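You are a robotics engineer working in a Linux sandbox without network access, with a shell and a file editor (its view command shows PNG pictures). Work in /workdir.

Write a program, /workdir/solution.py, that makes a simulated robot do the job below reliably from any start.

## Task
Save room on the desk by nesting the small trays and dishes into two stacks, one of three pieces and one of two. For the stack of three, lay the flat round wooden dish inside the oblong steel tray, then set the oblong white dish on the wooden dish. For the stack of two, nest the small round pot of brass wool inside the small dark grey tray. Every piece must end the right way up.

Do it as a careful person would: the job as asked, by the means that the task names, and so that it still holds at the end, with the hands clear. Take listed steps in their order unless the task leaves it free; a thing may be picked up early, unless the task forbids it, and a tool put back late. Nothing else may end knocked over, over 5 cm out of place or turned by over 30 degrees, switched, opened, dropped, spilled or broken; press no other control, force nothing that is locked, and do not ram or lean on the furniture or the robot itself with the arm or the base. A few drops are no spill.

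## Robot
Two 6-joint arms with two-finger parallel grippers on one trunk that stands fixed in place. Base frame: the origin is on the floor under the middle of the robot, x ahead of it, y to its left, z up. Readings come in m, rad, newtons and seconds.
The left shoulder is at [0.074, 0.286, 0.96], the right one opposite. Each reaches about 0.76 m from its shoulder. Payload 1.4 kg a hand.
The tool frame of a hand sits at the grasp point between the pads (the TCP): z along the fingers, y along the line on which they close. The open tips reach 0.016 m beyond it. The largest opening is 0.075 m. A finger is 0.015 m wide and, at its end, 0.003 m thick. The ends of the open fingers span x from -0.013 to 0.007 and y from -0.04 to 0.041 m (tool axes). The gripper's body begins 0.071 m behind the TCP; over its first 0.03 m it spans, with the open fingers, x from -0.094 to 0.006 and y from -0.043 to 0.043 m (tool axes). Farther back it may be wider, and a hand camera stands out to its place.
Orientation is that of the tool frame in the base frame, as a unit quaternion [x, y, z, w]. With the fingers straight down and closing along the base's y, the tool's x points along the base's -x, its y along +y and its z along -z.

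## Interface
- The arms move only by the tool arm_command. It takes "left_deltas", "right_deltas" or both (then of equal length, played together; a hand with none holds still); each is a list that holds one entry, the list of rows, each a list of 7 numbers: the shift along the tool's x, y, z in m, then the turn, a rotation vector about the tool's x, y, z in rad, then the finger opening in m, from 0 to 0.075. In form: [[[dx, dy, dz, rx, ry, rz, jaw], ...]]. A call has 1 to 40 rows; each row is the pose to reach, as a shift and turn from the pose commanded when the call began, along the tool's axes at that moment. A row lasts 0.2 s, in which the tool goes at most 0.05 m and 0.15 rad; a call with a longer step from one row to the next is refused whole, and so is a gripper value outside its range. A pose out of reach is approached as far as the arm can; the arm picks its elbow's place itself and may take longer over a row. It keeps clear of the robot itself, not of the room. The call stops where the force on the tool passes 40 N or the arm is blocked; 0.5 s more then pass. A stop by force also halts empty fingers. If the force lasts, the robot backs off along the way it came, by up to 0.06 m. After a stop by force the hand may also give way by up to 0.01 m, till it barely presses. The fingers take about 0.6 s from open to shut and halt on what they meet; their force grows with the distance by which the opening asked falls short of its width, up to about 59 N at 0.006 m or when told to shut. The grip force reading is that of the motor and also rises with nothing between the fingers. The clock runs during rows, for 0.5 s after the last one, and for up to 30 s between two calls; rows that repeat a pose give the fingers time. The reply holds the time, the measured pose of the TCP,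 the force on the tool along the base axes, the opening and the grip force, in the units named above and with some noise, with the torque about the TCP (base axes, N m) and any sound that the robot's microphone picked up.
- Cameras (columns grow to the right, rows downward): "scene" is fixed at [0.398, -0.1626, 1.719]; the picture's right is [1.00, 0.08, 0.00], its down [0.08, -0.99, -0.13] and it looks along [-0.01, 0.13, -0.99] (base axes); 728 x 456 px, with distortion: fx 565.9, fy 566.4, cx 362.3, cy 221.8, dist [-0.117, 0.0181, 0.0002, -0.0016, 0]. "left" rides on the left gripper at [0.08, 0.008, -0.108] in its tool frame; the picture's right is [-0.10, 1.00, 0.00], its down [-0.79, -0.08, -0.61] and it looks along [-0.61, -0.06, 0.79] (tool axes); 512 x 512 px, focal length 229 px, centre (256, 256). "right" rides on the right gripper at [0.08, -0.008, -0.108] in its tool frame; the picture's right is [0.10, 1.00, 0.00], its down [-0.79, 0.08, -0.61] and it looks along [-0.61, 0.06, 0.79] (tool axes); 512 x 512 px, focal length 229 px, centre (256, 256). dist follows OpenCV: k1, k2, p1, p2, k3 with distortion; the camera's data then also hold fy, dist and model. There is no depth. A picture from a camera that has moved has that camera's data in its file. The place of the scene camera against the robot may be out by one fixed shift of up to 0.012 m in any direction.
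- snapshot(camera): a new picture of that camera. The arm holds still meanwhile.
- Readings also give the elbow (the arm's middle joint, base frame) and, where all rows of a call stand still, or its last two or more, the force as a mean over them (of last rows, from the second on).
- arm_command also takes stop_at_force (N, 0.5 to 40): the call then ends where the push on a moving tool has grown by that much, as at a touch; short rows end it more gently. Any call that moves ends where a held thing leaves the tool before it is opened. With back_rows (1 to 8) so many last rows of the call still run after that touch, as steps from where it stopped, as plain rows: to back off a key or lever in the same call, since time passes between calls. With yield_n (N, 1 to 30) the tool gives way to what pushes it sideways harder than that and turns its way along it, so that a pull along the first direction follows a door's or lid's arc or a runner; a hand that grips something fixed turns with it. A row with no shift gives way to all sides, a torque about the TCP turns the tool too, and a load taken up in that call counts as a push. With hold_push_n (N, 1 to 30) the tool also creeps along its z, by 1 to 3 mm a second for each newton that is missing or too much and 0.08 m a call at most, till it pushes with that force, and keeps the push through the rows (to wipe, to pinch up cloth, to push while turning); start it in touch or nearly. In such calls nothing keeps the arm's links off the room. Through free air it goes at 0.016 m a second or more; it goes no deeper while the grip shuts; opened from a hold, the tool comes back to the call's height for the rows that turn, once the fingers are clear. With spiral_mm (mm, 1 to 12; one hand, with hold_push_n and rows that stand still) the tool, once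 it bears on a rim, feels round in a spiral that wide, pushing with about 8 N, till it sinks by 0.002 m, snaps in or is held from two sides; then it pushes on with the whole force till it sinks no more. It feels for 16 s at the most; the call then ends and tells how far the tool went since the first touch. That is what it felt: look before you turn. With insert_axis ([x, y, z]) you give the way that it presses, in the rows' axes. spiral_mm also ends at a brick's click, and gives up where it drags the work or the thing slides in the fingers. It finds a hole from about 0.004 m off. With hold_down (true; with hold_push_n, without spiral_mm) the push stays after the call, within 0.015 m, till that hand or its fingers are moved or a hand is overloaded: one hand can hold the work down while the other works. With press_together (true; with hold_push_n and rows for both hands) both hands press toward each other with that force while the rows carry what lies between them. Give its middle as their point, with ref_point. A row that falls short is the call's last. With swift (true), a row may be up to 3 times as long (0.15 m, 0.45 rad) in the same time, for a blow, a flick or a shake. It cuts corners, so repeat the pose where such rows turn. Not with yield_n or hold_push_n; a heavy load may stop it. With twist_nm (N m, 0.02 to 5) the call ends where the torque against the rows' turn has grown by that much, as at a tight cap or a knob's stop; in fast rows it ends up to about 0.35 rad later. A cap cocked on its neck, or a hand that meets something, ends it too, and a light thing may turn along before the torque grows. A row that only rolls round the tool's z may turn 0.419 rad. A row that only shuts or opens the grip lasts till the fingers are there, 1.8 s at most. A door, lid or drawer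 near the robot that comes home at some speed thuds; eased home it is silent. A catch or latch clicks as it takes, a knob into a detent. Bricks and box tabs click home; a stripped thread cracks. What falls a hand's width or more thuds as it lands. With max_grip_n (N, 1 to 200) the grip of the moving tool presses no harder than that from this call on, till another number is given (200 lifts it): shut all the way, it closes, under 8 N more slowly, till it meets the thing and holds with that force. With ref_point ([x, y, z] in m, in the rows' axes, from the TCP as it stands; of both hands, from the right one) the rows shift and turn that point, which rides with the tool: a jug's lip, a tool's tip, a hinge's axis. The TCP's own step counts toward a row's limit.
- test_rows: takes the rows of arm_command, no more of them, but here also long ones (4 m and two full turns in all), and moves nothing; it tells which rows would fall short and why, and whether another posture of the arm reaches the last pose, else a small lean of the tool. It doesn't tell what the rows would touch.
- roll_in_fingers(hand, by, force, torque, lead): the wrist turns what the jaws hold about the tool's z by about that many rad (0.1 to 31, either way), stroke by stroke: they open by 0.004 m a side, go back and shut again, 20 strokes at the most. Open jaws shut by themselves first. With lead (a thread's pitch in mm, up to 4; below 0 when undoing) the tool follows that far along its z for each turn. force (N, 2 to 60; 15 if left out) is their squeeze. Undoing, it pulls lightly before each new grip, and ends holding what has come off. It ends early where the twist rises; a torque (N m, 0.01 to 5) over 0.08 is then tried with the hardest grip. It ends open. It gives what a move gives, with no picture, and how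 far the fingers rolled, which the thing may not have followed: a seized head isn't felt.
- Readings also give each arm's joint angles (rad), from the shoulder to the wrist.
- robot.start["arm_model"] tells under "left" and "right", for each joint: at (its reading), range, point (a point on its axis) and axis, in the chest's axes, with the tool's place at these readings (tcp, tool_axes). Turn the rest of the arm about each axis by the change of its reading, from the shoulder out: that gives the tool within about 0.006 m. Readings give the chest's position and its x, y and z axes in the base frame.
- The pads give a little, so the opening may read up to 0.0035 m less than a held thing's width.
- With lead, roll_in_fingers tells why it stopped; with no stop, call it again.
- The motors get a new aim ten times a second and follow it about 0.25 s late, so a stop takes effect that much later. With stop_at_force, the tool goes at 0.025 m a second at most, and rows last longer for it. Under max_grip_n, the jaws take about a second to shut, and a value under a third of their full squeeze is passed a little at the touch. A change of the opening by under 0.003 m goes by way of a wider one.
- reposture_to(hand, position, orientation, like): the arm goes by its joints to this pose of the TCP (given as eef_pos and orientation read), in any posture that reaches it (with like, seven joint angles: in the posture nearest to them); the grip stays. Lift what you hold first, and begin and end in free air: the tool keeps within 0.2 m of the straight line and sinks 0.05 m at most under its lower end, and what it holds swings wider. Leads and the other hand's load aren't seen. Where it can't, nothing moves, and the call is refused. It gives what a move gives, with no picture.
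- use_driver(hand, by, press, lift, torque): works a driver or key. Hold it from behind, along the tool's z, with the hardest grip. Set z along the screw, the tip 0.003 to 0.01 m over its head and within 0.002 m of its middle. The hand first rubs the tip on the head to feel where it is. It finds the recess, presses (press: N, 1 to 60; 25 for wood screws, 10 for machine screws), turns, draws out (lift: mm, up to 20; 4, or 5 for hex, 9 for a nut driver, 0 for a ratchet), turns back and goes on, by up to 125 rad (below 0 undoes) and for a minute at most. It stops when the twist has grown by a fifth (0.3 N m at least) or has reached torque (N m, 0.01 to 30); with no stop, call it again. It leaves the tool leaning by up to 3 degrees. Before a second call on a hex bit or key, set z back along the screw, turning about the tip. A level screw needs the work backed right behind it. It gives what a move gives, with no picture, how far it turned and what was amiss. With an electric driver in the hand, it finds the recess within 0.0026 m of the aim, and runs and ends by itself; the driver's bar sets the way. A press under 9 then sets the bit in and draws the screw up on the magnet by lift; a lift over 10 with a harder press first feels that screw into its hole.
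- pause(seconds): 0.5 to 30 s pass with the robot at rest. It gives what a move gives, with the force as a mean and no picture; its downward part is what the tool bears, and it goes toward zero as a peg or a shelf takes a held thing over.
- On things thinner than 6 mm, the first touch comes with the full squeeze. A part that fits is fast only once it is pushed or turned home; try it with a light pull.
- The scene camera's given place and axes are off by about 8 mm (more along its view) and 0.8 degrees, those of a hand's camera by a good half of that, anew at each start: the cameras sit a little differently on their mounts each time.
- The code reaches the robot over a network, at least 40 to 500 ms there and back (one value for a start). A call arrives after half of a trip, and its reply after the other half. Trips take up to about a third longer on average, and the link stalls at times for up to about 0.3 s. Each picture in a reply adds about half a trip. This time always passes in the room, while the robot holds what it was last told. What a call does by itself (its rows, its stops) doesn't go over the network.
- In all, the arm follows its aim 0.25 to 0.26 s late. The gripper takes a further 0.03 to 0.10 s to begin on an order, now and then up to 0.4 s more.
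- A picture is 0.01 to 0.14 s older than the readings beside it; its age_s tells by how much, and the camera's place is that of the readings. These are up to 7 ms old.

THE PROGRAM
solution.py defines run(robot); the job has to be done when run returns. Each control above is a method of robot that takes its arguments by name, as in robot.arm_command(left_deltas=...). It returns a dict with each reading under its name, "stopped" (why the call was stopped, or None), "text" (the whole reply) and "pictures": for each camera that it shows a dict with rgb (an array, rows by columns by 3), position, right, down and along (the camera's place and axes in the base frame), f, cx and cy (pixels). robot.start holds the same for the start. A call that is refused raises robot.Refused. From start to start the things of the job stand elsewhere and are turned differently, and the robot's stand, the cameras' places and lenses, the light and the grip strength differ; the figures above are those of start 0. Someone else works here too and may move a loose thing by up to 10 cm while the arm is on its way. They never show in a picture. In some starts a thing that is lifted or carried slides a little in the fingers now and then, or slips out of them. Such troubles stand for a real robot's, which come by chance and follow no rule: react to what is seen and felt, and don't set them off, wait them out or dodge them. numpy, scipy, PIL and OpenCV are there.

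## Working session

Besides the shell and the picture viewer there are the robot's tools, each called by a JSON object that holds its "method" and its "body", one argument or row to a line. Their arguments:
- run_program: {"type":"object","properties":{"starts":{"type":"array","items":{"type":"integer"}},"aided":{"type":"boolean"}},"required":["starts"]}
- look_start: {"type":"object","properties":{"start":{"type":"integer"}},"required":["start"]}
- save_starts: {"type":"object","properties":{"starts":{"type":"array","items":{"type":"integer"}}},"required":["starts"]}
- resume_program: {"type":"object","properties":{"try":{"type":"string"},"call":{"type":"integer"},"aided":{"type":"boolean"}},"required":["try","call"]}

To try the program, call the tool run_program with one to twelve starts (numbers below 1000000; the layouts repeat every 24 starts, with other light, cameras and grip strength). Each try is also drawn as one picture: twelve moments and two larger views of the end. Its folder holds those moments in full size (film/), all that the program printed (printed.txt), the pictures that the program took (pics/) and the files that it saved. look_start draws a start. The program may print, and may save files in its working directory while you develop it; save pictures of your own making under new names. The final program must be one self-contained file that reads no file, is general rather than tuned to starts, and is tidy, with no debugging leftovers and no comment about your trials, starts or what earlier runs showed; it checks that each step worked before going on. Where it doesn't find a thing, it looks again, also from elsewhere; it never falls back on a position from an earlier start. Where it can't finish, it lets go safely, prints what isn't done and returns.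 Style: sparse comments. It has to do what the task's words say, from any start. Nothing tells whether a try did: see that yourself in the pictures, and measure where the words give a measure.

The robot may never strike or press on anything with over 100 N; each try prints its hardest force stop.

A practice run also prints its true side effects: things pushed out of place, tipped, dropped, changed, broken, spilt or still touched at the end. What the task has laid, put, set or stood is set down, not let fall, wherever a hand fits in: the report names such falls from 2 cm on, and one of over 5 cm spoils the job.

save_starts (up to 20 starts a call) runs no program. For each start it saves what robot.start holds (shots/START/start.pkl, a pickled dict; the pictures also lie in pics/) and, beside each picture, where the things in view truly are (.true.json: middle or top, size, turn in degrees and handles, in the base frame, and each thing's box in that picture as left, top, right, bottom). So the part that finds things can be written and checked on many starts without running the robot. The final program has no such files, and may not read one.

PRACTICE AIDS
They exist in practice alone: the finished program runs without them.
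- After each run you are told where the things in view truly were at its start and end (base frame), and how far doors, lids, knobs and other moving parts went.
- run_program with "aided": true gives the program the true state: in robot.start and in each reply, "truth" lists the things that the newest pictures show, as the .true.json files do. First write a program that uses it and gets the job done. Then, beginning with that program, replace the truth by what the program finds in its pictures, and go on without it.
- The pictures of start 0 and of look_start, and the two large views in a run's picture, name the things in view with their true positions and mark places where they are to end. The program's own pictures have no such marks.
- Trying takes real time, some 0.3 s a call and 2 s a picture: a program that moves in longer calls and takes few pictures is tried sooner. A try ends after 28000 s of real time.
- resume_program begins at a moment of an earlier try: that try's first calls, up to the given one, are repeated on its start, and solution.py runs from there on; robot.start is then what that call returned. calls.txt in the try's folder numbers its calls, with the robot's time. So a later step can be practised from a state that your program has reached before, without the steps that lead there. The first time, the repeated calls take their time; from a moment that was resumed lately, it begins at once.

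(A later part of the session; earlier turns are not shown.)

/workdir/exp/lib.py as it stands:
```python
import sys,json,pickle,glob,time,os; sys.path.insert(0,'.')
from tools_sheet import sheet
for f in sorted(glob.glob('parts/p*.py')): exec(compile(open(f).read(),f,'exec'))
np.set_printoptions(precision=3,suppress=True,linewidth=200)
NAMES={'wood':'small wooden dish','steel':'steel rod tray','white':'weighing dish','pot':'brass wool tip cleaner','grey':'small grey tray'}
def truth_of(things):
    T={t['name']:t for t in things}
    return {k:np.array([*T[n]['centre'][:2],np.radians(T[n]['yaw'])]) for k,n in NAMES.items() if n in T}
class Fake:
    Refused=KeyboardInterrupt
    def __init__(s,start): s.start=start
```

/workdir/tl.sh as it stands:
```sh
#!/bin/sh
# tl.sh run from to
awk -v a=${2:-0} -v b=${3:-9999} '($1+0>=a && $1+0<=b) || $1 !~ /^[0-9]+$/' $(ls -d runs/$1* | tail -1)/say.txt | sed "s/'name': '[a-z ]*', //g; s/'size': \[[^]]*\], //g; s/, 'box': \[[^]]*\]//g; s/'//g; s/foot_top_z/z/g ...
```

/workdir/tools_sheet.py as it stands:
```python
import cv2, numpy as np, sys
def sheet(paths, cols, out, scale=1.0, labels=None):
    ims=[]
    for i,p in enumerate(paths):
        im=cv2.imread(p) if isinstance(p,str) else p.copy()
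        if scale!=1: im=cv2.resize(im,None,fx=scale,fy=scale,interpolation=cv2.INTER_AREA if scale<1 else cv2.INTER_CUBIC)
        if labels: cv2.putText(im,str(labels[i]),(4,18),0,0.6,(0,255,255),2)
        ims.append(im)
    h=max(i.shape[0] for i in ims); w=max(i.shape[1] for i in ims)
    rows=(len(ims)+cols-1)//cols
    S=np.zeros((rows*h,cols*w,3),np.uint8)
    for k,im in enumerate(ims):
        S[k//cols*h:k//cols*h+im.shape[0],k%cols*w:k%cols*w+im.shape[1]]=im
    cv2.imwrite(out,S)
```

{"method": "run_program", "body": {
  "starts": [24,26,27,29,32,33,34,35,36],
  "aided": true
}}

```text
start 24: the program ran to its end; ended at 163 s after 98 calls; force stops 0; side effects: none; picture: runs/019_start24/film.png
truly, at the start (base frame, m): small wooden dish middle [0.66, -0.237, 0.753], turned 16.0 degrees; steel rod tray middle [0.462, 0.105, 0.76], turned -138.0 degrees; weighing dish middle [0.334, -0.001, 0.757], turned -131.0 degrees; brass wool tip cleaner middle [0.468, -0.173, 0.76], turned -21.0 degrees; small grey tray middle [0.593, -0.11, 0.757], turned -142.0 degrees; rechargeable battery middle [0.141, 0.283, 0.757], turned -45.0 degrees; solder wire reel middle [0.315, 0.322, 0.764], turned -45.0 degrees; rechargeable battery middle [0.177, 0.318, 0.757], turned -45.0 degrees; small copper square middle [0.449, 0.279, 0.764], turned -37.0 degrees; heatproof tile middle [0.449, 0.279, 0.756], turned -45.0 degrees; mobile phone middle [0.633, 0.088, 0.754], turned -52.0 degrees; soldering iron lead middle [0.294, 0.443, 0.757]
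truly, at the end (base frame, m): steel rod tray middle [0.46, 0.108, 0.76], turned -138.0 degrees; weighing dish middle [0.466, 0.107, 0.771], turned 42.0 degrees; brass wool tip cleaner middle [0.598, -0.109, 0.764], turned -15.0 degrees; small grey tray middle [0.596, -0.108, 0.757], turned -135.0 degrees; soldering iron lead middle [0.294, 0.443, 0.757]; solder wire reel middle [0.315, 0.322, 0.764], turned -45.0 degrees; soldering heat dial middle [0.359, 0.563, 0.79], turned to 0.0 degrees (shut 0.0, open 240.0); soldering station switch middle [0.4, 0.535, 0.786], turned to -11.0 degrees (shut -11.0, open 11.0); soldering iron middle [0.468, 0.487, 0.788], turned -45.0 degrees; rechargeable battery middle [0.177, 0.318, 0.757], turned -45.0 degrees; soldering iron rest middle [0.449, 0.47, 0.772], turned -45.0 degrees; soldering station middle [0.421, 0.605, 0.797], turned -45.0 degrees; small copper square middle [0.449, 0.279, 0.764], turned -37.0 degrees; rechargeable battery middle [0.141, 0.283, 0.757], turned -45.0 degrees; heatproof tile middle [0.449, 0.279, 0.756], turned -45.0 degrees; soldering station plug middle [0.511, 0.709, 0.842], turned -45.0 degrees
truly, parts that move: soldering heat dial turns from 0 (shut) to 240 (open) degrees: 0 at the start, 0 to 0 on the way, 0 at the end; soldering station switch turns from -11 (shut) to 11 (open) degrees: -11 at the start, -11 to -11 on the way, -11 at the end
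Both stacks are done.

start 26: the program ran to its end; ended at 149 s after 96 calls; force stops 0; side effects: none; picture: runs/019_start26/film.png
truly, at the start (base frame, m): small wooden dish middle [0.578, -0.295, 0.753], turned -143.0 degrees; steel rod tray middle [0.45, 0.078, 0.76], turned 41.0 degrees; weighing dish middle [0.308, -0.039, 0.757], turned -26.0 degrees; brass wool tip cleaner middle [0.481, -0.181, 0.76], turned -168.0 degrees; small grey tray middle [0.566, -0.088, 0.757], turned -147.0 degrees; solder wire reel middle [0.315, 0.322, 0.764], turned -45.0 degrees; small copper square middle [0.449, 0.279, 0.764], turned -37.0 degrees; rechargeable battery middle [0.177, 0.318, 0.757], turned -45.0 degrees; heatproof tile middle [0.449, 0.279, 0.756], turned -45.0 degrees; mobile phone middle [0.633, 0.088, 0.754], turned -52.0 degrees
truly, at the end (base frame, m): steel rod tray middle [0.449, 0.078, 0.76], turned 41.0 degrees; weighing dish middle [0.454, 0.082, 0.772], turned 41.0 degrees; brass wool tip cleaner middle [0.567, -0.089, 0.764], turned -176.0 degrees; small grey tray middle [0.566, -0.088, 0.757], turned -147.0 degrees; soldering iron lead middle [0.294, 0.443, 0.757]; solder wire reel middle [0.315, 0.322, 0.764], turned -45.0 degrees; soldering heat dial middle [0.359, 0.563, 0.79], turned to 0.0 degrees (shut 0.0, open 240.0); soldering iron middle [0.468, 0.487, 0.788], turned -45.0 degrees; soldering station switch middle [0.4, 0.535, 0.786], turned to -11.0 degrees (shut -11.0, open 11.0); rechargeable battery middle [0.177, 0.318, 0.757], turned -45.0 degrees; soldering iron rest middle [0.449, 0.47, 0.772], turned -45.0 degrees; soldering station middle [0.421, 0.605, 0.797], turned -45.0 degrees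; small copper square middle [0.449, 0.279, 0.764], turned -37.0 degrees; heatproof tile middle [0.449, 0.279, 0.756], turned -45.0 degrees; soldering station plug middle [0.511, 0.709, 0.842], turned -45.0 degrees; battery charger middle [0.612, 0.428, 0.763], turned -45.0 degrees
truly, parts that move: soldering heat dial turns from 0 (shut) to 240 (open) degrees: 0 at the start, 0 to 0 on the way, 0 at the end; soldering station switch turns from -11 (shut) to 11 (open) degrees: -11 at the start, -11 to -11 on the way, -11 at the end
Both stacks are done.

start 27: the program ran to its end; ended at 467 s after 229 calls; force stops 0; side effects: none; picture: runs/019_start27/film.png
truly, at the start (base frame, m): small wooden dish middle [0.527, -0.228, 0.753], turned -22.0 degrees; steel rod tray middle [0.417, 0.092, 0.76], turned -45.0 degrees; weighing dish middle [0.312, 0.063, 0.757], turned 137.0 degrees; brass wool tip cleaner middle [0.4, -0.144, 0.76], turned -75.0 degrees; small grey tray middle [0.595, -0.132, 0.757], turned -47.0 degrees; small copper square middle [0.414, 0.315, 0.764], turned -37.0 degrees; heatproof tile middle [0.414, 0.315, 0.756], turned -45.0 degrees; mobile phone middle [0.598, 0.124, 0.754], turned -52.0 degrees
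truly, at the end (base frame, m): small wooden dish middle [0.415, 0.091, 0.757], turned 23.0 degrees; steel rod tray middle [0.417, 0.092, 0.76], turned -45.0 degrees; weighing dish middle [0.376, 0.092, 0.777], turned 136.0 degrees; brass wool tip cleaner middle [0.593, -0.133, 0.764], turned -83.0 degrees; small grey tray middle [0.595, -0.132, 0.757], turned -47.0 degrees; solder wire reel middle [0.279, 0.357, 0.764], turned -45.0 degrees; soldering iron lead middle [0.258, 0.478, 0.757]; soldering iron middle [0.433, 0.522, 0.788], turned -45.0 degrees; soldering station switch middle [0.365, 0.57, 0.786], turned to -11.0 degrees (shut -11.0, open 11.0); soldering heat dial middle [0.324, 0.598, 0.79], turned to 0.0 degrees (shut 0.0, open 240.0); soldering iron rest middle [0.414, 0.506, 0.772], turned -45.0 degrees; small copper square middle [0.414, 0.315, 0.764], turned -37.0 degrees; heatproof tile middle [0.414, 0.315, 0.756], turned -45.0 degrees; soldering station middle [0.385, 0.64, 0.797], turned -45.0 degrees; battery charger middle [0.576, 0.463, 0.763], turned -45.0 degrees; battery charger plug middle [0.617, 0.603, 0.842], turned -45.0 degrees
truly, parts that move: soldering station switch turns from -11 (shut) to 11 (open) degrees: -11 at the start, -11 to -11 on the way, -11 at the end; soldering heat dial turns from 0 (shut) to 240 (open) degrees: 0 at the start, 0 to 0 on the way, 0 at the end; top pedestal drawer slides from 0 (shut) to 370 (open) mm: 0 at the start, 0 to 0 on the way, 0 at the end
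Setback: the wooden dish is not in sight.
Setback: the left arm was stopped (stopped in row 9 (left hand): the held thing left the tool; the commanded pose is now the measured one).
Setback: the wooden dish is nowhere in sight.
Setback: the wooden dish is nowhere in sight.
Setback: the wooden dish is nowhere in sight.
Setback: the wooden dish is nowhere in sight.
Setback: the wooden dish is nowhere in sight.
Not done: the wooden dish is not nested in the steel tray.
Not done: the white dish is not nested in the steel tray.

start 29: the program ran to its end; ended at 159 s after 97 calls; force stops 0; side effects: none; picture: runs/019_start29/film.png
truly, at the start (base frame, m): small wooden dish middle [0.578, -0.24, 0.753], turned -175.0 degrees; steel rod tray middle [0.453, 0.127, 0.76], turned -45.0 degrees; weighing dish middle [0.285, 0.083, 0.757], turned 91.0 degrees; brass wool tip cleaner middle [0.496, -0.116, 0.76], turned -57.0 degrees; small grey tray middle [0.552, -0.009, 0.757], turned -18.0 degrees; small copper square middle [0.449, 0.35, 0.764], turned -37.0 degrees; solder wire reel middle [0.315, 0.392, 0.764], turned -45.0 degrees; heatproof tile middle [0.449, 0.35, 0.756], turned -45.0 degrees; rechargeable battery middle [0.141, 0.353, 0.757], turned -45.0 degrees; rechargeable battery middle [0.177, 0.389, 0.757], turned -45.0 degrees; mobile phone middle [0.633, 0.159, 0.754], turned -52.0 degrees; soldering iron lead middle [0.294, 0.513, 0.757]; photos disc middle [0.704, 0.053, 0.756], turned -25.0 degrees; photos disc holder middle [0.704, 0.053, 0.754], turned -38.0 degrees
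truly, at the end (base frame, m): steel rod tray middle [0.453, 0.127, 0.76], turned -45.0 degrees; weighing dish middle [0.456, 0.124, 0.771], turned 135.0 degrees; brass wool tip cleaner middle [0.549, -0.011, 0.764], turned -49.0 degrees; small grey tray middle [0.552, -0.009, 0.757], turned -18.0 degrees; solder wire reel middle [0.315, 0.392, 0.764], turned -45.0 degrees; soldering iron lead middle [0.294, 0.513, 0.757]; rechargeable battery middle [0.177, 0.389, 0.757], turned -45.0 degrees; small copper square middle [0.449, 0.35, 0.764], turned -37.0 degrees; soldering iron middle [0.468, 0.557, 0.788], turned -45.0 degrees; heatproof tile middle [0.449, 0.35, 0.756], turned -45.0 degrees; rechargeable battery middle [0.141, 0.353, 0.757], turned -45.0 degrees; soldering station switch middle [0.4, 0.605, 0.786], turned to -11.0 degrees (shut -11.0, open 11.0); soldering iron rest middle [0.449, 0.541, 0.772], turned -45.0 degrees; soldering heat dial middle [0.359, 0.634, 0.79], turned to 0.0 degrees (shut 0.0, open 240.0); soldering station middle [0.421, 0.675, 0.797], turned -45.0 degrees; battery charger middle [0.612, 0.499, 0.763], turned -45.0 degrees
truly, parts that move: soldering station switch turns from -11 (shut) to 11 (open) degrees: -11 at the start, -11 to -11 on the way, -11 at the end; soldering heat dial turns from 0 (shut) to 240 (open) degrees: 0 at the start, 0 to 0 on the way, 0 at the end
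Both stacks are done.

start 32: the program ran to its end; ended at 200 s after 125 calls; force stops 0; side effects: none; picture: runs/019_start32/film.png
truly, at the start (base frame, m): small wooden dish middle [0.598, -0.205, 0.753], turned -125.0 degrees; steel rod tray middle [0.396, 0.082, 0.76], turned 152.0 degrees; weighing dish middle [0.243, 0.048, 0.757], turned 119.0 degrees; brass wool tip cleaner middle [0.362, -0.076, 0.76], turned -157.0 degrees; small grey tray middle [0.531, -0.103, 0.757], turned 20.0 degrees; small copper square middle [0.414, 0.315, 0.764], turned -37.0 degrees; heatproof tile middle [0.414, 0.315, 0.756], turned -45.0 degrees; solder wire reel middle [0.279, 0.357, 0.764], turned -45.0 degrees; mobile phone middle [0.598, 0.124, 0.754], turned -52.0 degrees; photos disc middle [0.668, 0.018, 0.756], turned -25.0 degrees; photos disc holder middle [0.668, 0.018, 0.754], turned -38.0 degrees
truly, at the end (base frame, m): steel rod tray middle [0.398, 0.086, 0.76], turned 152.0 degrees; weighing dish middle [0.399, 0.08, 0.771], turned 152.0 degrees; brass wool tip cleaner middle [0.53, -0.103, 0.764], turned 124.0 degrees; small grey tray middle [0.531, -0.103, 0.757], turned 20.0 degrees; solder wire reel middle [0.279, 0.357, 0.764], turned -45.0 degrees; soldering iron middle [0.433, 0.522, 0.788], turned -45.0 degrees; soldering iron lead middle [0.258, 0.478, 0.757]; soldering station switch middle [0.365, 0.57, 0.786], turned to -11.0 degrees (shut -11.0, open 11.0); small copper square middle [0.414, 0.315, 0.764], turned -37.0 degrees; soldering heat dial middle [0.324, 0.598, 0.79], turned to 0.0 degrees (shut 0.0, open 240.0); soldering iron rest middle [0.414, 0.506, 0.772], turned -45.0 degrees; heatproof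 tile middle [0.414, 0.315, 0.756], turned -45.0 degrees; rechargeable battery middle [0.141, 0.353, 0.757], turned -45.0 degrees; soldering station middle [0.385, 0.64, 0.797], turned -45.0 degrees; battery charger middle [0.576, 0.463, 0.763], turned -45.0 degrees; battery charger plug middle [0.617, 0.603, 0.842], turned -45.0 degrees
truly, parts that move: soldering station switch turns from -11 (shut) to 11 (open) degrees: -11 at the start, -11 to -11 on the way, -11 at the end; soldering heat dial turns from 0 (shut) to 240 (open) degrees: 0 at the start, 0 to 0 on the way, 0 at the end
Setback: the right arm was stopped (stopped in row 7 (right hand): the held thing left the tool; the commanded pose is now the measured one).
Both stacks are done.

start 33: the program ran to its end; ended at 191 s after 100 calls; force stops 0; side effects: none; picture: runs/019_start33/film.png
truly, at the start (base frame, m): small wooden dish middle [0.581, -0.202, 0.753], turned 9.0 degrees; steel rod tray middle [0.488, 0.092, 0.76], turned -45.0 degrees; weighing dish middle [0.374, 0.03, 0.757], turned -129.0 degrees; brass wool tip cleaner middle [0.511, -0.11, 0.76], turned -93.0 degrees; small grey tray middle [0.621, -0.079, 0.757], turned -33.0 degrees; solder wire reel middle [0.35, 0.357, 0.764], turned -45.0 degrees; rechargeable battery middle [0.177, 0.318, 0.757], turned -45.0 degrees; rechargeable battery middle [0.212, 0.353, 0.757], turned -45.0 degrees; small copper square middle [0.484, 0.315, 0.764], turned -37.0 degrees; heatproof tile middle [0.484, 0.315, 0.756], turned -45.0 degrees; soldering iron lead middle [0.329, 0.478, 0.757]; mobile phone middle [0.668, 0.124, 0.754], turned -52.0 degrees; soldering iron middle [0.503, 0.522, 0.788], turned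 -45.0 degrees
truly, at the end (base frame, m): steel rod tray middle [0.485, 0.089, 0.76], turned -45.0 degrees; weighing dish middle [0.489, 0.089, 0.771], turned -46.0 degrees; brass wool tip cleaner middle [0.625, -0.078, 0.764], turned -95.0 degrees; small grey tray middle [0.621, -0.079, 0.757], turned -33.0 degrees; solder wire reel middle [0.35, 0.357, 0.764], turned -45.0 degrees; soldering iron lead middle [0.329, 0.478, 0.757]; rechargeable battery middle [0.212, 0.353, 0.757], turned -45.0 degrees; rechargeable battery middle [0.177, 0.318, 0.757], turned -45.0 degrees; soldering iron middle [0.503, 0.522, 0.788], turned -45.0 degrees; soldering heat dial middle [0.395, 0.598, 0.79], turned to 0.0 degrees (shut 0.0, open 240.0); small copper square middle [0.484, 0.315, 0.764], turned -37.0 degrees; heatproof tile middle [0.484, 0.315, 0.756], turned -45.0 degrees; soldering iron rest middle [0.484, 0.506, 0.772], turned -45.0 degrees; soldering station middle [0.456, 0.64, 0.797], turned -45.0 degrees; battery charger middle [0.647, 0.463, 0.763], turned -45.0 degrees
truly, parts that move: soldering heat dial turns from 0 (shut) to 240 (open) degrees: 0 at the start, 0 to 0 on the way, 0 at the end; soldering station switch turns from -11 (shut) to 11 (open) degrees: -11 at the start, -11 to -11 on the way, -11 at the end
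Both stacks are done.

start 34: the program ran to its end; ended at 308 s after 197 calls; force stops 0; side effects: none; picture: runs/019_start34/film.png
truly, at the start (base frame, m): small wooden dish middle [0.581, -0.163, 0.753], turned 93.0 degrees; steel rod tray middle [0.434, 0.031, 0.76], turned -131.0 degrees; weighing dish middle [0.262, 0.122, 0.757], turned 63.0 degrees; brass wool tip cleaner middle [0.493, -0.073, 0.76], turned 95.0 degrees; small grey tray middle [0.588, -0.027, 0.757], turned 145.0 degrees; small copper square middle [0.449, 0.35, 0.764], turned -37.0 degrees; solder wire reel middle [0.315, 0.392, 0.764], turned -45.0 degrees; heatproof tile middle [0.449, 0.35, 0.756], turned -45.0 degrees; rechargeable battery middle [0.177, 0.389, 0.757], turned -45.0 degrees; mobile phone middle [0.633, 0.159, 0.754], turned -52.0 degrees; soldering iron lead middle [0.294, 0.513, 0.757]; photos disc middle [0.704, 0.053, 0.756], turned -25.0 degrees; photos disc holder middle [0.704, 0.053, 0.754], turned -38.0 degrees
truly, at the end (base frame, m): small wooden dish middle [0.435, 0.031, 0.757], turned 76.0 degrees; steel rod tray middle [0.434, 0.031, 0.76], turned -131.0 degrees; weighing dish middle [0.262, 0.122, 0.757], turned 63.0 degrees; brass wool tip cleaner middle [0.594, -0.024, 0.764], turned 93.0 degrees; small grey tray middle [0.589, -0.026, 0.757], turned 145.0 degrees; solder wire reel middle [0.315, 0.392, 0.764], turned -45.0 degrees; soldering iron lead middle [0.294, 0.513, 0.757]; soldering iron middle [0.468, 0.557, 0.788], turned -45.0 degrees; small copper square middle [0.449, 0.35, 0.764], turned -37.0 degrees; heatproof tile middle [0.449, 0.35, 0.756], turned -45.0 degrees; rechargeable battery middle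 [0.177, 0.389, 0.757], turned -45.0 degrees; soldering iron rest middle [0.449, 0.541, 0.772], turned -45.0 degrees; phone charging pad middle [0.714, 0.403, 0.754], turned -45.0 degrees; mobile phone middle [0.633, 0.159, 0.754], turned -52.0 degrees
Setback: row 1 steps farther than a row can; nothing moved.
Setback: row 1 steps farther than a row can; nothing moved.
Setback: the fingers do not get round the white dish.
Setback: row 1 steps farther than a row can; nothing moved.
Setback: row 1 steps farther than a row can; nothing moved.
Setback: row 1 steps farther than a row can; nothing moved.
Setback: row 1 steps farther than a row can; nothing moved.
Not done: the white dish is not nested in the steel tray.

start 35: the program ran to its end; ended at 193 s after 99 calls; force stops 0; side effects: none; picture: runs/019_start35/film.png
truly, at the start (base frame, m): small wooden dish middle [0.598, -0.23, 0.753], turned -57.0 degrees; steel rod tray middle [0.445, 0.12, 0.76], turned -44.0 degrees; weighing dish middle [0.284, 0.109, 0.757], turned -38.0 degrees; brass wool tip cleaner middle [0.544, -0.151, 0.76], turned -45.0 degrees; small grey tray middle [0.572, -0.039, 0.757], turned 145.0 degrees; rechargeable battery middle [0.141, 0.283, 0.757], turned -45.0 degrees; solder wire reel middle [0.35, 0.357, 0.764], turned -45.0 degrees; rechargeable battery middle [0.177, 0.318, 0.757], turned -45.0 degrees; small copper square middle [0.484, 0.315, 0.764], turned -37.0 degrees; heatproof tile middle [0.484, 0.315, 0.756], turned -45.0 degrees; mobile phone middle [0.668, 0.124, 0.754], turned -52.0 degrees; soldering iron lead middle [0.329, 0.478, 0.757]
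truly, at the end (base frame, m): steel rod tray middle [0.443, 0.119, 0.76], turned -44.0 degrees; weighing dish middle [0.447, 0.118, 0.771], turned -44.0 degrees; brass wool tip cleaner middle [0.572, -0.039, 0.764], turned -35.0 degrees; small grey tray middle [0.572, -0.039, 0.757], turned 145.0 degrees; soldering iron lead middle [0.329, 0.478, 0.757]; solder wire reel middle [0.35, 0.357, 0.764], turned -45.0 degrees; rechargeable battery middle [0.212, 0.353, 0.757], turned -45.0 degrees; rechargeable battery middle [0.177, 0.318, 0.757], turned -45.0 degrees; soldering iron middle [0.503, 0.522, 0.788], turned -45.0 degrees; soldering iron rest middle [0.484, 0.506, 0.772], turned -45.0 degrees; rechargeable battery middle [0.141, 0.283, 0.757], turned -45.0 degrees; small copper square middle [0.484, 0.315, 0.764], turned -37.0 degrees; heatproof tile middle [0.484, 0.315, 0.756], turned -45.0 degrees; battery charger middle [0.647, 0.463, 0.763], turned -45.0 degrees
truly, parts that move: soldering heat dial turns from 0 (shut) to 240 (open) degrees: 0 at the start, 0 to 0 on the way, 0 at the end; soldering station switch turns from -11 (shut) to 11 (open) degrees: -11 at the start, -11 to -11 on the way, -11 at the end
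Both stacks are done.

start 36: the program ran to its end; ended at 191 s after 103 calls; force stops 0; side effects: none; picture: runs/019_start36/film.png
truly, at the start (base frame, m): small wooden dish middle [0.556, -0.24, 0.753], turned -70.0 degrees; steel rod tray middle [0.496, 0.113, 0.76], turned -130.0 degrees; weighing dish middle [0.281, 0.105, 0.757], turned -36.0 degrees; brass wool tip cleaner middle [0.416, -0.119, 0.76], turned -146.0 degrees; small grey tray middle [0.549, -0.071, 0.757], turned 115.0 degrees; solder wire reel middle [0.315, 0.322, 0.764], turned -45.0 degrees; small copper square middle [0.449, 0.279, 0.764], turned -37.0 degrees; heatproof tile middle [0.449, 0.279, 0.756], turned -45.0 degrees; rechargeable battery middle [0.177, 0.318, 0.757], turned -45.0 degrees; mobile phone middle [0.633, 0.088, 0.754], turned -52.0 degrees; soldering iron lead middle [0.294, 0.443, 0.757]; soldering iron middle [0.468, 0.487, 0.788], turned -45.0 degrees
truly, at the end (base frame, m): steel rod tray middle [0.495, 0.115, 0.76], turned -130.0 degrees; weighing dish middle [0.493, 0.12, 0.771], turned 50.0 degrees; brass wool tip cleaner middle [0.548, -0.075, 0.764], turned -149.0 degrees; small grey tray middle [0.549, -0.071, 0.757], turned 115.0 degrees; soldering iron lead middle [0.294, 0.443, 0.757]; soldering heat dial middle [0.359, 0.563, 0.79], turned to 0.0 degrees (shut 0.0, open 240.0); soldering station switch middle [0.4, 0.535, 0.786], turned to -11.0 degrees (shut -11.0, open 11.0); soldering iron middle [0.468, 0.487, 0.788], turned -45.0 degrees; solder wire reel middle [0.315, 0.322, 0.764], turned -45.0 degrees; soldering iron rest middle [0.449, 0.47, 0.772], turned -45.0 degrees; soldering station middle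 [0.421, 0.605, 0.797], turned -45.0 degrees; rechargeable battery middle [0.177, 0.318, 0.757], turned -45.0 degrees; small copper square middle [0.449, 0.279, 0.764], turned -37.0 degrees; heatproof tile middle [0.449, 0.279, 0.756], turned -45.0 degrees; rechargeable battery middle [0.141, 0.283, 0.757], turned -45.0 degrees; soldering station plug middle [0.511, 0.709, 0.842], turned -45.0 degrees
truly, parts that move: soldering heat dial turns from 0 (shut) to 240 (open) degrees: 0 at the start, 0 to 0 on the way, 0 at the end; soldering station switch turns from -11 (shut) to 11 (open) degrees: -11 at the start, -11 to -11 on the way, -11 at the end
Both stacks are done.
```

```bash
cd /workdir; W=190 ./tl.sh 019_start27 30 135
```

```text
 30 look r wood q0.78 z0.0 l0.0 e(-2.3,1.9,-0.5) T0|grey
 31   move r to (605.9,-257.9,35.7) err (0.7,-0.2,1.8) (-0.1,-0.4,0.1) e1.14 F [0.5, -0.3, 0.5] open 70.6 
 32   move r to (611.1,-257.5,14.9) err (-0.3,0.4,1.9) (0.1,-0.2,0.2) e1.11 F [-6.4, -0.1, 1.2] open 70.6 contact
 33   move r to (611.1,-257.5,13.0) err (0.5,0.7,3.4) (0.3,-0.2,-0.2) e1.10 F [-7.6, 0.2, 2.2] open 70.6 contact
 34 look r wood q0.76 z0.0 l0.0 e(-2.3,1.9,-0.5) T0
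 35   jaw r 0.0 -> 56.0 58.9 F [-1.4, 0.1, 1.1] z 17.0
 36   move r to (613.7,-257.2,51.1) err (-0.5,-0.2,1.1) (0.1,-0.4,0.0) e1.08 F [-0.6, 0.1, -2.0] open 56.0 
 37 look r wood q0.63 z34.4 l0.3 e(-3.6,0.6,-0.1) T1 grip(4.5,0.0,16.5)|grey
 38   move r to (412.3,92.9,50.7) err (-0.7,3.0,8.8) (0.9,-0.6,0.6) e1.33 F [-3.0, -4.2, 0.1] open 56.0 
 39 look r wood q0.76 z41.1 l0.5 e(-2.1,3.5,-0.4) T2 grip(4.4,0.0,17.7)|steel q0.87 z-0.0 l0.0 e(-2.6,2.9,-0.0)-0.1 T0
 40   move r to (411.0,90.9,44.5) err (-0.1,0.7,-1.7) (-0.1,0.2,-0.1) e1.40 F [2.1, 2.4, -0.8] open 56.0 
 41 look r wood q0.78 z24.4 l0.4 e(-1.1,3.9,-0.1) T2 grip(3.9,-0.0,18.5)|steel q0.85 z-0.0 l0.0 e(-2.6,2.8,-0.0)-0.1 T0
 42   move r to (410.4,90.3,21.9) err (-0.8,0.5,-0.6) (-0.5,0.3,-0.2) e1.43 F [-1.3, -1.5, 2.2] open 56.0 contact
 43 look r wood q0.52 z4.5 l2.4 e(-1.0,5.6,-0.0) T2 grip(2.6,0.1,18.7)|steel q0.92 z-0.0 l0.0 e(-2.6,2.8,-0.0)-0.1 T0
 43 SEATED wood (1.5,-0.9,4.5) (-2.3,-0.5)  true (-0.7,-2.1,4.5) tilt 2
 44   jaw r 61.0 -> 60.9 0.1 F [-2.0, -1.2, 1.1] z 22.0
 45   move r to (409.3,91.2,52.0) err (-0.2,0.0,-3.1) (-0.2,0.3,0.1) e1.39 F [-0.9, -0.6, -2.4] open 60.9 
 46   jaw r 75.0 -> 74.9 0.2 F [1.0, 0.0, -3.0] z 49.3
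 47   move r to (400.3,80.5,100.8) err (-0.3,-1.9,-3.0) (-0.3,0.1,-0.1) e1.41 F [6.4, 8.2, -1.3] open 74.9 
 48 look r wood q0.77 z0.9 l3.9 e(-0.5,5.9,-2.6) T0|steel q0.87 z-0.0 l0.0 e(-3.0,2.8,-0.0)-0.1 T0
 49   move r to (362.7,111.3,97.1) err (-0.2,0.1,1.4) (-0.1,0.1,0.2) e1.39 F [-3.6, -4.8, 0.1] open 74.9 
 50 look r wood q0.60 z2.4 l4.1 e(-1.0,5.0,-1.1) T0|steel q0.92 z-0.0 l0.0 e(-2.8,3.1,-0.0)-0.1 T0
 50 SEATED wood (0.5,-0.4,2.4) (-1.9,-3.6)  true (-0.7,-2.1,3.5) tilt 0
 51   move r to (300.0,-450.0,230.0) err (-2.8,3.5,0.9) (-0.1,-0.4,-0.4) e1.56 F [-2.9, 2.2, -1.5] open 74.9 
 52 look s wood q0.82 z3.6 l4.5 e(-1.6,4.5,0.0) T0|pot q0.98 z-0.0 l0.0 e(-3.0,2.4,-0.0) T0|white q0.95 z0.0 l0.0 e(-3.3,3.4,0.0)-0.0 T0|steel q0.99 z-0.0 l0.0 e(-2.5,3.5,-0.0)-0.1 T0|grey q
 53 look s wood q0.78 z3.7 l4.6 e(-1.7,4.3,0.2) T0|pot|white|steel|grey
 53 PLAN white  left tilt 0 family 3 cost 0.04
 54   move l to (285.9,42.0,173.0) err (2.9,0.1,-0.4) (-0.4,-0.5,0.7) e1.42 F [-2.7, 3.8, -0.3] open 75.3 
 55 look l wood q0.62 z3.7 l4.3 e(0.6,3.6,0.2) T0|pot|white q0.86 z0.0 l0.0 e(-1.1,3.2,0.0)-0.4 T0|steel
 55 PLAN white  left tilt 0 family 3 cost 0.05
 56   move l to (287.9,41.9,103.0) err (2.3,-2.4,3.0) (0.0,-0.1,0.2) e1.55 F [0.4, 1.2, 1.6] open 75.3 
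 57 look l wood q0.65 z3.6 l4.1 e(0.6,3.5,0.1) T0|white q0.93 z0.0 l0.0 e(-1.0,3.2,0.0)-0.4 T0|steel
 58   move l to (287.9,41.8,63.0) err (-0.4,-0.7,0.9) (-0.1,-0.1,0.1) e1.63 F [-4.1, 5.2, 1.2] open 30.3 
 59 look l wood q0.53 z3.6 l3.8 e(0.6,3.5,0.1) T0|white q0.92 z0.1 l0.0 e(-1.0,3.1,0.1)-0.3 T0|steel
 60   move l to (288.0,41.8,45.1) err (-0.7,0.3,0.2) (0.3,-0.1,0.0) e1.65 F [-0.5, 0.2, 2.5] open 30.3 
 61   move l to (288.0,41.8,23.1) err (0.6,-0.9,-0.2) (0.0,-0.2,-0.1) e1.67 F [-0.1, -0.2, 1.9] open 30.3 contact
 62 look l wood q0.52 z3.9 l3.5 e(0.5,3.4,0.4) T0|white q0.88 z0.1 l0.0 e(-1.0,3.2,0.1)-0.3 T0
 63   jaw l 0.0 -> 1.8 58.9 F [0.1, 1.7, 3.4] z 23.2
 64   move l to (288.4,40.8,57.2) err (0.4,-0.4,-1.8) (0.1,0.2,-0.3) e1.62 F [-1.0, -0.2, -3.1] open 1.8 
 65 look l wood q0.62 z3.9 l3.2 e(0.5,3.4,0.4) T0|white q0.93 z31.9 l0.1 e(-0.9,2.8,0.9)0.2 T0 grip(0.8,33.6,23.5)|steel
 66 STOPPED stopped in row 9 (left hand): the held thing left the tool; the commanded pose is now the measured one
 66 PRINT Setback: the left arm was stopped (stopped in row 9 (left hand): the held thing left the tool; the commanded pose is now the measured one).
 67   jaw l 5.2 -> 6.0 0.1 F [0.5, 0.0, -0.2] z 66.1
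 68   move l to (438.2,106.9,96.2) err (-1.0,-1.3,-2.2) (-0.0,0.1,-0.4) e1.20 F [-0.2, 0.3, -2.0] open 6.0 
 69   jaw l 75.0 -> 74.7 0.1 F [0.6, 0.4, -1.4] z 95.2
 70   move l to (436.3,107.5,150.0) err (-1.5,0.1,-0.3) (0.1,-0.1,-0.1) e1.06 F [-0.8, 0.3, -2.1] open 74.7 
 71   jaw r 75.0 -> 74.9 0.1 F [0.5, 0.1, 0.0] z 231.8
 72   jaw r 75.0 -> 74.9 0.1 F [0.0, 0.7, 0.2] z 231.8
 73   move l to (300.0,420.0,250.0) err (-4.5,-1.7,-1.4) (-0.6,1.2,0.4) e1.52 F [-0.8, -0.1, -1.9] open 74.7 
 74 MOVED white (64.0,31.0,-11.0) 0 T 0
 74 look s pot q0.97 z-0.0 l0.0 e(-1.7,1.9,-0.0) T0|white MISSING|steel q0.56 z-0.1 l0.0 e(-11.9,-8.4,-0.1)0.3 T0|grey q0.98 z-0.0 l0.0 e(-0.9,0.7,-0.0)-0.4 T0
 75   move l to (380.0,120.0,170.0) err (0.7,-3.3,-2.5) (0.1,0.3,-0.5) e1.72 F [-5.1, 3.6, -2.2] open 74.7 
 76 look l white q0.69 z-1.8 l2.1 e(373.1,31.2,-21.8)-2.0 T0|steel
 77   move l to (300.0,420.0,250.0) err (1.2,-0.8,3.0) (0.3,-1.0,-0.2) e1.49 F [-4.0, -1.7, -2.3] open 74.7 
 78 look s wood MISSING|pot|grey
 79   move l to (380.0,120.0,170.0) err (4.6,-2.7,0.9) (0.1,-0.1,-0.3) e1.68 F [-6.7, 4.0, -1.8] open 74.7 
 80 look l wood MISSING|steel
 81   move l to (300.0,420.0,250.0) err (2.4,1.6,1.9) (0.2,-0.3,0.4) e1.48 F [-3.7, -1.5, -2.5] open 74.7 
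 82   move r to (380.0,-180.0,170.0) err (3.5,4.2,0.4) (-0.2,-0.3,-0.1) e1.91 F [-3.5, -1.6, -1.8] open 74.9 
 83 look r wood MISSING|pot|grey
 84   move r to (300.0,-450.0,230.0) err (-2.7,4.1,-0.3) (0.1,-0.2,-0.3) e1.59 F [-4.4, 4.3, -2.1] open 74.9 
 85   move r to (500.0,-20.0,170.0) err (5.2,0.7,-1.2) (0.1,-0.9,-0.0) e0.69 F [-7.4, -4.9, -1.5] open 74.9 
 86 look r wood MISSING|grey
 87   move r to (300.0,-450.0,230.0) err (-3.5,2.2,0.6) (0.3,0.4,-0.3) e1.57 F [-3.9, 1.0, -2.0] open 74.9 
 88   move l to (260.0,0.0,170.0) err (1.3,3.1,-1.0) (-0.1,0.0,-0.1) e1.69 F [-2.4, 4.0, -0.9] open 74.7 
 89 look l wood MISSING|pot|steel
 90   move l to (300.0,420.0,250.0) err (0.3,-0.2,-0.8) (-0.1,0.1,-0.2) e1.49 F [-2.4, -0.9, -0.7] open 74.7 
 90 PRINT Setback: the wooden dish is nowhere in sight.
 91   jaw l 75.0 -> 74.7 0.0 F [-3.7, -1.9, -1.3] z 249.2
 92   jaw l 75.0 -> 74.7 0.0 F [-4.6, -1.8, -1.0] z 249.2
 93   jaw r 75.0 -> 74.9 0.2 F [-2.2, 1.5, -1.0] z 230.9
 94   jaw r 75.0 -> 74.9 0.1 F [-1.8, 1.5, -0.6] z 230.9
 95 look s pot q0.97 z-0.0 l0.0 e(-2.2,2.3,-0.0) T0|white MISSING|steel q0.63 z-0.2 l0.1 e(-1.5,3.5,-0.2)-0.3 T0|grey q1.00 z-0.0 l0.0 e(-1.5,1.6,-0.0)-0.3 T0
 96   move l to (380.0,120.0,170.0) err (-4.0,1.9,-2.5) (0.0,0.2,-0.0) e1.73 F [0.6, 0.1, 0.0] open 74.7 
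 97 look l white MISSING|steel
 98   move l to (300.0,420.0,250.0) err (1.2,-0.4,1.7) (-0.1,-0.0,-0.0) e1.53 F [-3.6, -2.0, -2.8] open 74.7 
 99   move r to (380.0,-180.0,170.0) err (3.0,1.7,-1.3) (0.0,0.2,0.0) e1.92 F [-4.3, -2.5, -1.3] open 74.9 
100 look r pot|white q0.96 z-0.6 l2.3 e(252.8,-69.2,-20.6)-85.5 T0|grey
101   move r to (300.0,-450.0,230.0) err (-3.8,3.9,-0.1) (-0.1,-0.2,-0.0) e1.61 F [-2.0, 2.6, -1.4] open 74.9 
102 look s wood MISSING|pot|white|steel|grey
103   move l to (380.0,120.0,170.0) err (-3.0,1.3,3.7) (0.3,0.1,0.4) e1.74 F [-2.0, 3.0, -2.3] open 74.7 
104 look l wood MISSING|steel
105   move l to (300.0,420.0,250.0) err (0.2,-0.0,-0.9) (0.0,-0.1,0.1) e1.55 F [-4.6, -2.1, -2.7] open 74.7 
106   move r to (380.0,-180.0,170.0) err (-0.7,1.8,1.4) (-0.1,0.1,0.1) e1.93 F [-2.9, -2.2, -1.8] open 74.9 
107 look r wood MISSING|pot|grey
108   move r to (300.0,-450.0,230.0) err (0.3,-5.0,0.1) (0.2,-0.1,-0.1) e1.57 F [-2.8, 1.6, -2.2] open 74.9 
109   move r to (500.0,-20.0,170.0) err (6.3,1.5,0.5) (0.3,-0.9,-0.2) e0.64 F [-2.8, -2.0, 0.2] open 74.9 
110 look r wood MISSING|white|grey
111   move r to (300.0,-450.0,230.0) err (-5.3,3.8,2.1) (0.2,0.4,-0.0) e1.59 F [-2.7, 1.8, -1.4] open 74.9 
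112   move l to (260.0,0.0,170.0) err (3.8,-0.2,-0.8) (-0.1,0.1,-0.3) e1.68 F [-3.9, 6.9, -1.9] open 74.7 
113 look l wood MISSING|pot
114   move l to (300.0,420.0,250.0) err (-3.2,-0.1,0.6) (-0.1,-0.2,0.4) e1.53 F [-3.7, -0.7, -2.7] open 74.7 
114 PRINT Setback: the wooden dish is nowhere in sight.
115   jaw l 75.0 -> 74.7 0.0 F [-3.1, -2.2, -2.1] z 250.6
116   jaw l 75.0 -> 74.7 0.0 F [-2.6, -2.0, -2.4] z 250.6
117   jaw r 75.0 -> 74.9 0.1 F [-1.9, 1.2, -0.7] z 232.3
118   jaw r 75.0 -> 74.9 0.0 F [-2.5, 2.2, -0.7] z 232.3
119 look s pot q0.98 z-0.0 l0.0 e(-1.6,0.9,-0.0) T0|white q0.63 z-10.7 l0.7 e(269.0,-58.9,-30.7)-84.5 T0|steel q0.64 z-0.2 l0.1 e(-1.2,1.8,-0.2)-0.4 T0|grey q0.99 z0.0 l0.0 e(-0.9,0.2,0.0)-0
120 look s wood MISSING|pot|white|steel|grey
121   move l to (380.0,120.0,170.0) err (-1.6,-3.0,-0.8) (0.1,0.0,-0.1) e1.73 F [-2.9, 2.7, -0.8] open 74.7 
122 look l wood MISSING|steel
123   move l to (300.0,420.0,250.0) err (1.8,0.6,1.7) (0.1,-0.1,-0.2) e1.53 F [-1.9, -1.8, -1.0] open 74.7 
124   move r to (380.0,-180.0,170.0) err (-2.1,-1.4,-1.3) (-0.2,0.3,0.2) e1.94 F [-2.4, -1.9, -1.1] open 74.9 
125 look r wood MISSING|pot|grey
126   move r to (300.0,-450.0,230.0) err (-2.4,0.2,-2.9) (-0.0,0.2,0.0) e1.61 F [-3.3, 2.8, -1.7] open 74.9 
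127   move r to (500.0,-20.0,170.0) err (1.8,1.5,-0.5) (0.7,-0.3,-0.4) e0.69 F [-10.9, -9.0, -3.3] open 74.9 
128 look r wood MISSING|white|grey
129   move r to (300.0,-450.0,230.0) err (-3.3,3.1,2.1) (0.1,0.1,0.2) e1.59 F [-1.3, 1.6, -0.4] open 74.9 
130   move l to (260.0,0.0,170.0) err (5.7,-3.2,-0.4) (-0.1,-0.1,0.2) e1.67 F [-2.8, 7.5, -1.2] open 74.7 
131 look l wood MISSING|pot
132   move l to (300.0,420.0,250.0) err (-0.1,-0.3,-0.9) (-0.1,0.1,-0.1) e1.53 F [-5.0, -2.1, -2.0] open 74.7 
132 PRINT Setback: the wooden dish is nowhere in sight.
133   jaw l 75.0 -> 74.7 0.1 F [-3.7, -1.6, -2.2] z 249.1
134   jaw l 75.0 -> 74.7 0.0 F [-3.5, -1.9, -2.9] z 249.1
135   jaw r 75.0 -> 74.9 0.1 F [-1.6, 1.1, -0.1] z 232.2
```

View /workdir/runs/019_start27/film.png

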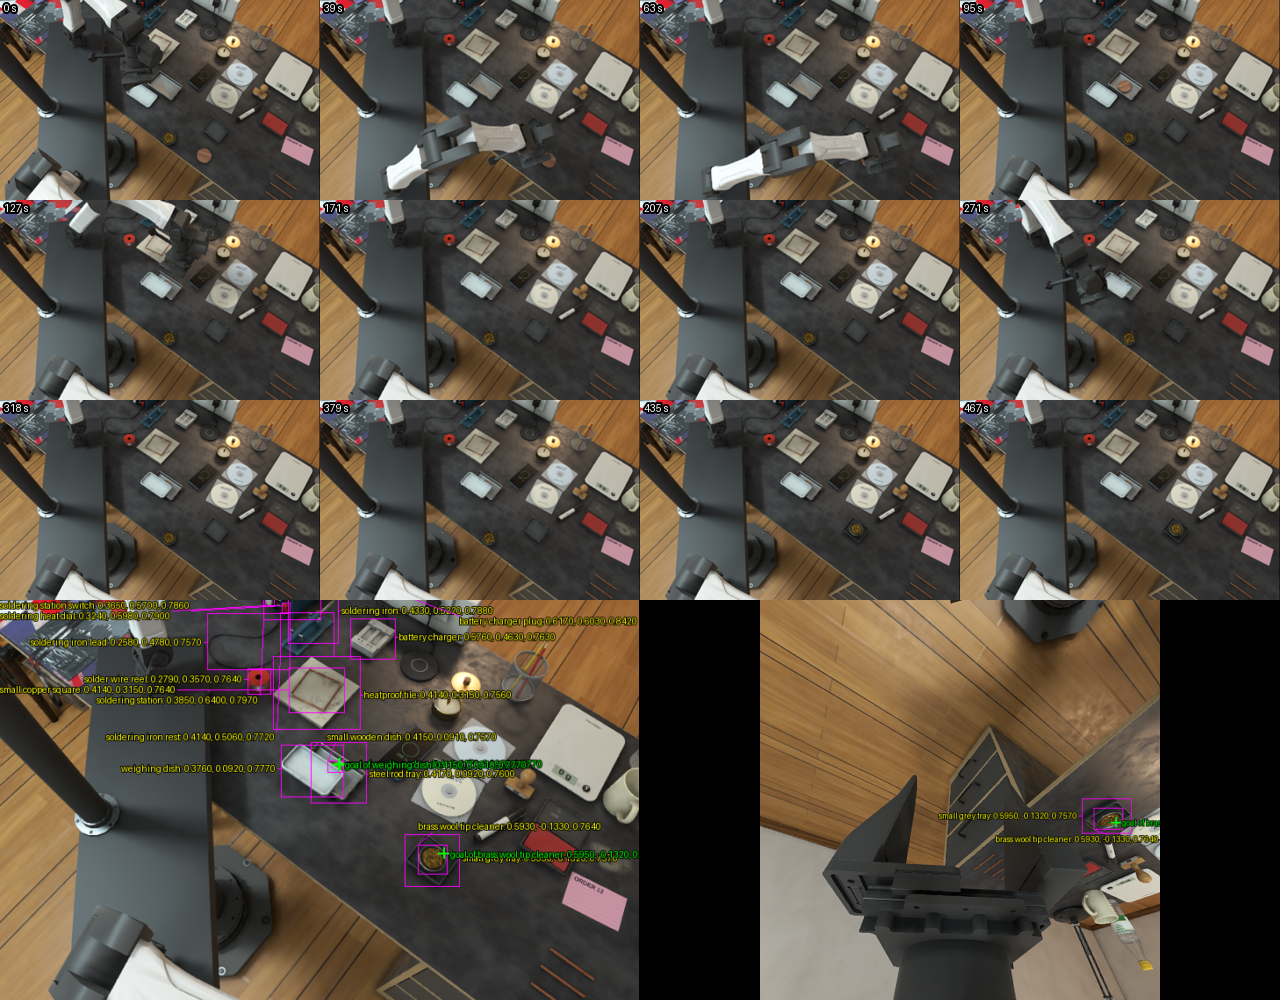

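```bash
cd /workdir; cat vs.py exp/rp.py; python vs.py 019_start27:74 76 100 119 -k 2 -s 0.55
```

```text
import sys,glob,cv2
sys.path.insert(0,'.')
from tools_sheet import sheet
# usage: vs.py run n n n ... [-c x0,y0,x1,y1] [-k cols] [-s scale]
a=sys.argv[1:]; opt={'-c':'0,200,1024,800','-k':'2','-s':'0.6'}
for k in list(opt):
    if k in a: i=a.index(k); opt[k]=a[i+1]; del a[i:i+2]
x0,y0,x1,y1=map(int,opt['-c'].split(',')); ims=[];lab=[]; run=None
for n in a:
    if ':' in n: run,n=n.split(':')
    f=glob.glob(f'runs/{run}*/v{int(n):03d}_*.jpg')[0]; im=cv2.imread(f)
    ims.append(cv2.resize(im,(x1-x0,y1-y0),interpolation=cv2.INTER_AREA) if f.endswith('_s.jpg') else im[y0:y1,x0:x1]); lab.append(f[5:-4])
sheet(ims,int(opt['-k']),'viz/a.jpg',float(opt['-s']),lab)
# replay looks: rp.py run first last [code]
exec(open('exp/lib.py').read())
Q={}; TW=[]
_abs=Tracker.absorb
def absorb(s,c,v,r): Q.update(r.quality); TW.append(r.twist[:6]); _abs(s,c,v,r)
Tracker.absorb=absorb
D=pickle.load(open(glob.glob('runs/'+sys.argv[1]+'*/rec.pkl')[0],'rb')); rb=Fake(D['start']); first,last=int(sys.argv[2]),int(sys.argv[3]); EXTRA=[]; SHOW=[]; BOX=(100,50,420,400); SCALE=0.5; FITS=[]
_fit=fit
def fit(view,poses,prior,matches,masks):
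    r=_fit(view,poses,prior,matches,masks); FITS.append((view,view.pose,poses,masks,matches,r)); return r
if len(sys.argv)>4: exec(sys.argv[4])
arms={s:Arm(rb,s) for s in('left','right')}; tr=Tracker(rb,arms); started=False; ims=[]
for L in D['looks']:
    if not first<=L['n']<=last: continue
    if not started:
        tr.cov=L['cov'].copy(); tr.scene_error=L['scene'].copy(); tr.poses={k:Pose(*p) for k,p in L['poses'].items()}
    for s,a in arms.items():
        x=L['arms'][s]
        a.travel=x.get('travel',0.03)
        if not started: a.error=x['error'].copy(); a.finger_edges=[0]*9
        a.q,a.opening,a.reading,a.mount=x['q'],x['opening'],Pose(*x['reading']),Pose(*D['looks'][-1]['arms'][s]['mount'])
        if a.held and not x['held']: k=a.held; a.held=None; tr.put(k,Pose(*L['poses'][k]),Tracker.LOOSE)
        if x['held'] and not a.held: a.held,a.grip=x['held'],Pose(*x['grip'])
    started=True; r=D['calls'][L['n']-1][2]; rb.snapshot=lambda camera: r; Q.clear(); TW.clear(); FITS.clear(); c=L['camera']; T={k:t for t in r.get('truth',[]) for k,n in NAMES.items() if t['name']==n}; t=time.time()
    before=arms[c].pose if c in arms else None
    L['wanted']=L.get('wanted') or L.get('watched',[])+L.get('sought',[]); tr.handled=L.get('handled',set())
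    for k in list(tr.poses):
        if k not in L['poses']: del tr.poses[k]
    seen=tr.look(c,L.get('watched',L['wanted'])+[k for k in EXTRA if k in tr.poses],L.get('sought',[]))
    def err(k): return '' if k not in T else '(%.1f,%.1f,%.1f%s)'%(*((tr.pose(k).place(UP*SHAPES[k].height/2)-T[k]['centre'])*1e3),'' if is_round(k) else ',%.1f'%np.degrees(wrap(tr.pose(k).yaw-np.radians(T[k]['yaw']),np.pi)))
    d=before.twist_to(arms[c].pose) if before else np.zeros(6)
    print(L['n'],c[0],'%.1fs'%(time.time()-t),(d[:3]*1e3).round(1),np.degrees(d[3:]).round(1),' '.join('%s %.2f%s'%(k[:2],Q[k],err(k)) for k in seen),'MISS' if set(L['wanted'])-set(seen) else '')
    if L['n'] in SHOW and FITS:
        v,p0,poses,masks,matches,res=FITS[0]; v.pose=p0.moved(res.twist[:6]); K=4
        im=cv2.resize((255*(r['pictures'][c]['rgb'][...,::-1]/255.)**0.7).astype('uint8'),None,fx=K,fy=K,interpolation=cv2.INTER_CUBIC)
        print('   first fit',{k:(round(q,2),round(matches[k].score,2),matches[k].scale) for k,q in res.quality.items()},(res.twist.reshape(-1,6)*1e3).round(1).tolist())
        for i,k in enumerate(poses,1):
            P=poses[k].moved(res.twist[6*i:6*i+6]); px=lambda u: np.round((u+0.5)*K-0.5).astype(int)
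            for u in v.project(outline(k,P,v.pose.p)[0]): cv2.circle(im,px(u),2,(255,128,0),-1)
            pts,tg,ac,st=find_edges(v,k,P,2,masks[k])
            for u,w,a in zip(tg,st,v.project(pts)): cv2.circle(im,px(u),3,(0,255,0) if w>0.5 and np.linalg.norm(u-a)<1.2 else (0,0,255),-1)
        ims.append((im[BOX[1]*K:BOX[3]*K,BOX[0]*K:BOX[2]*K],str(L['n'])))
if 0:
  for s,a in arms.items(): print(s,np.degrees(a.error[:6]).round(1),(a.error[6:9]*1e3).round(1),np.degrees(a.error[9:12]).round(1),(a.error[12:]*1e3).round(1))
if ims: sheet([i for i,_ in ims],min(3,len(ims)),'viz/a.jpg',SCALE,[l for _,l in ims])
```

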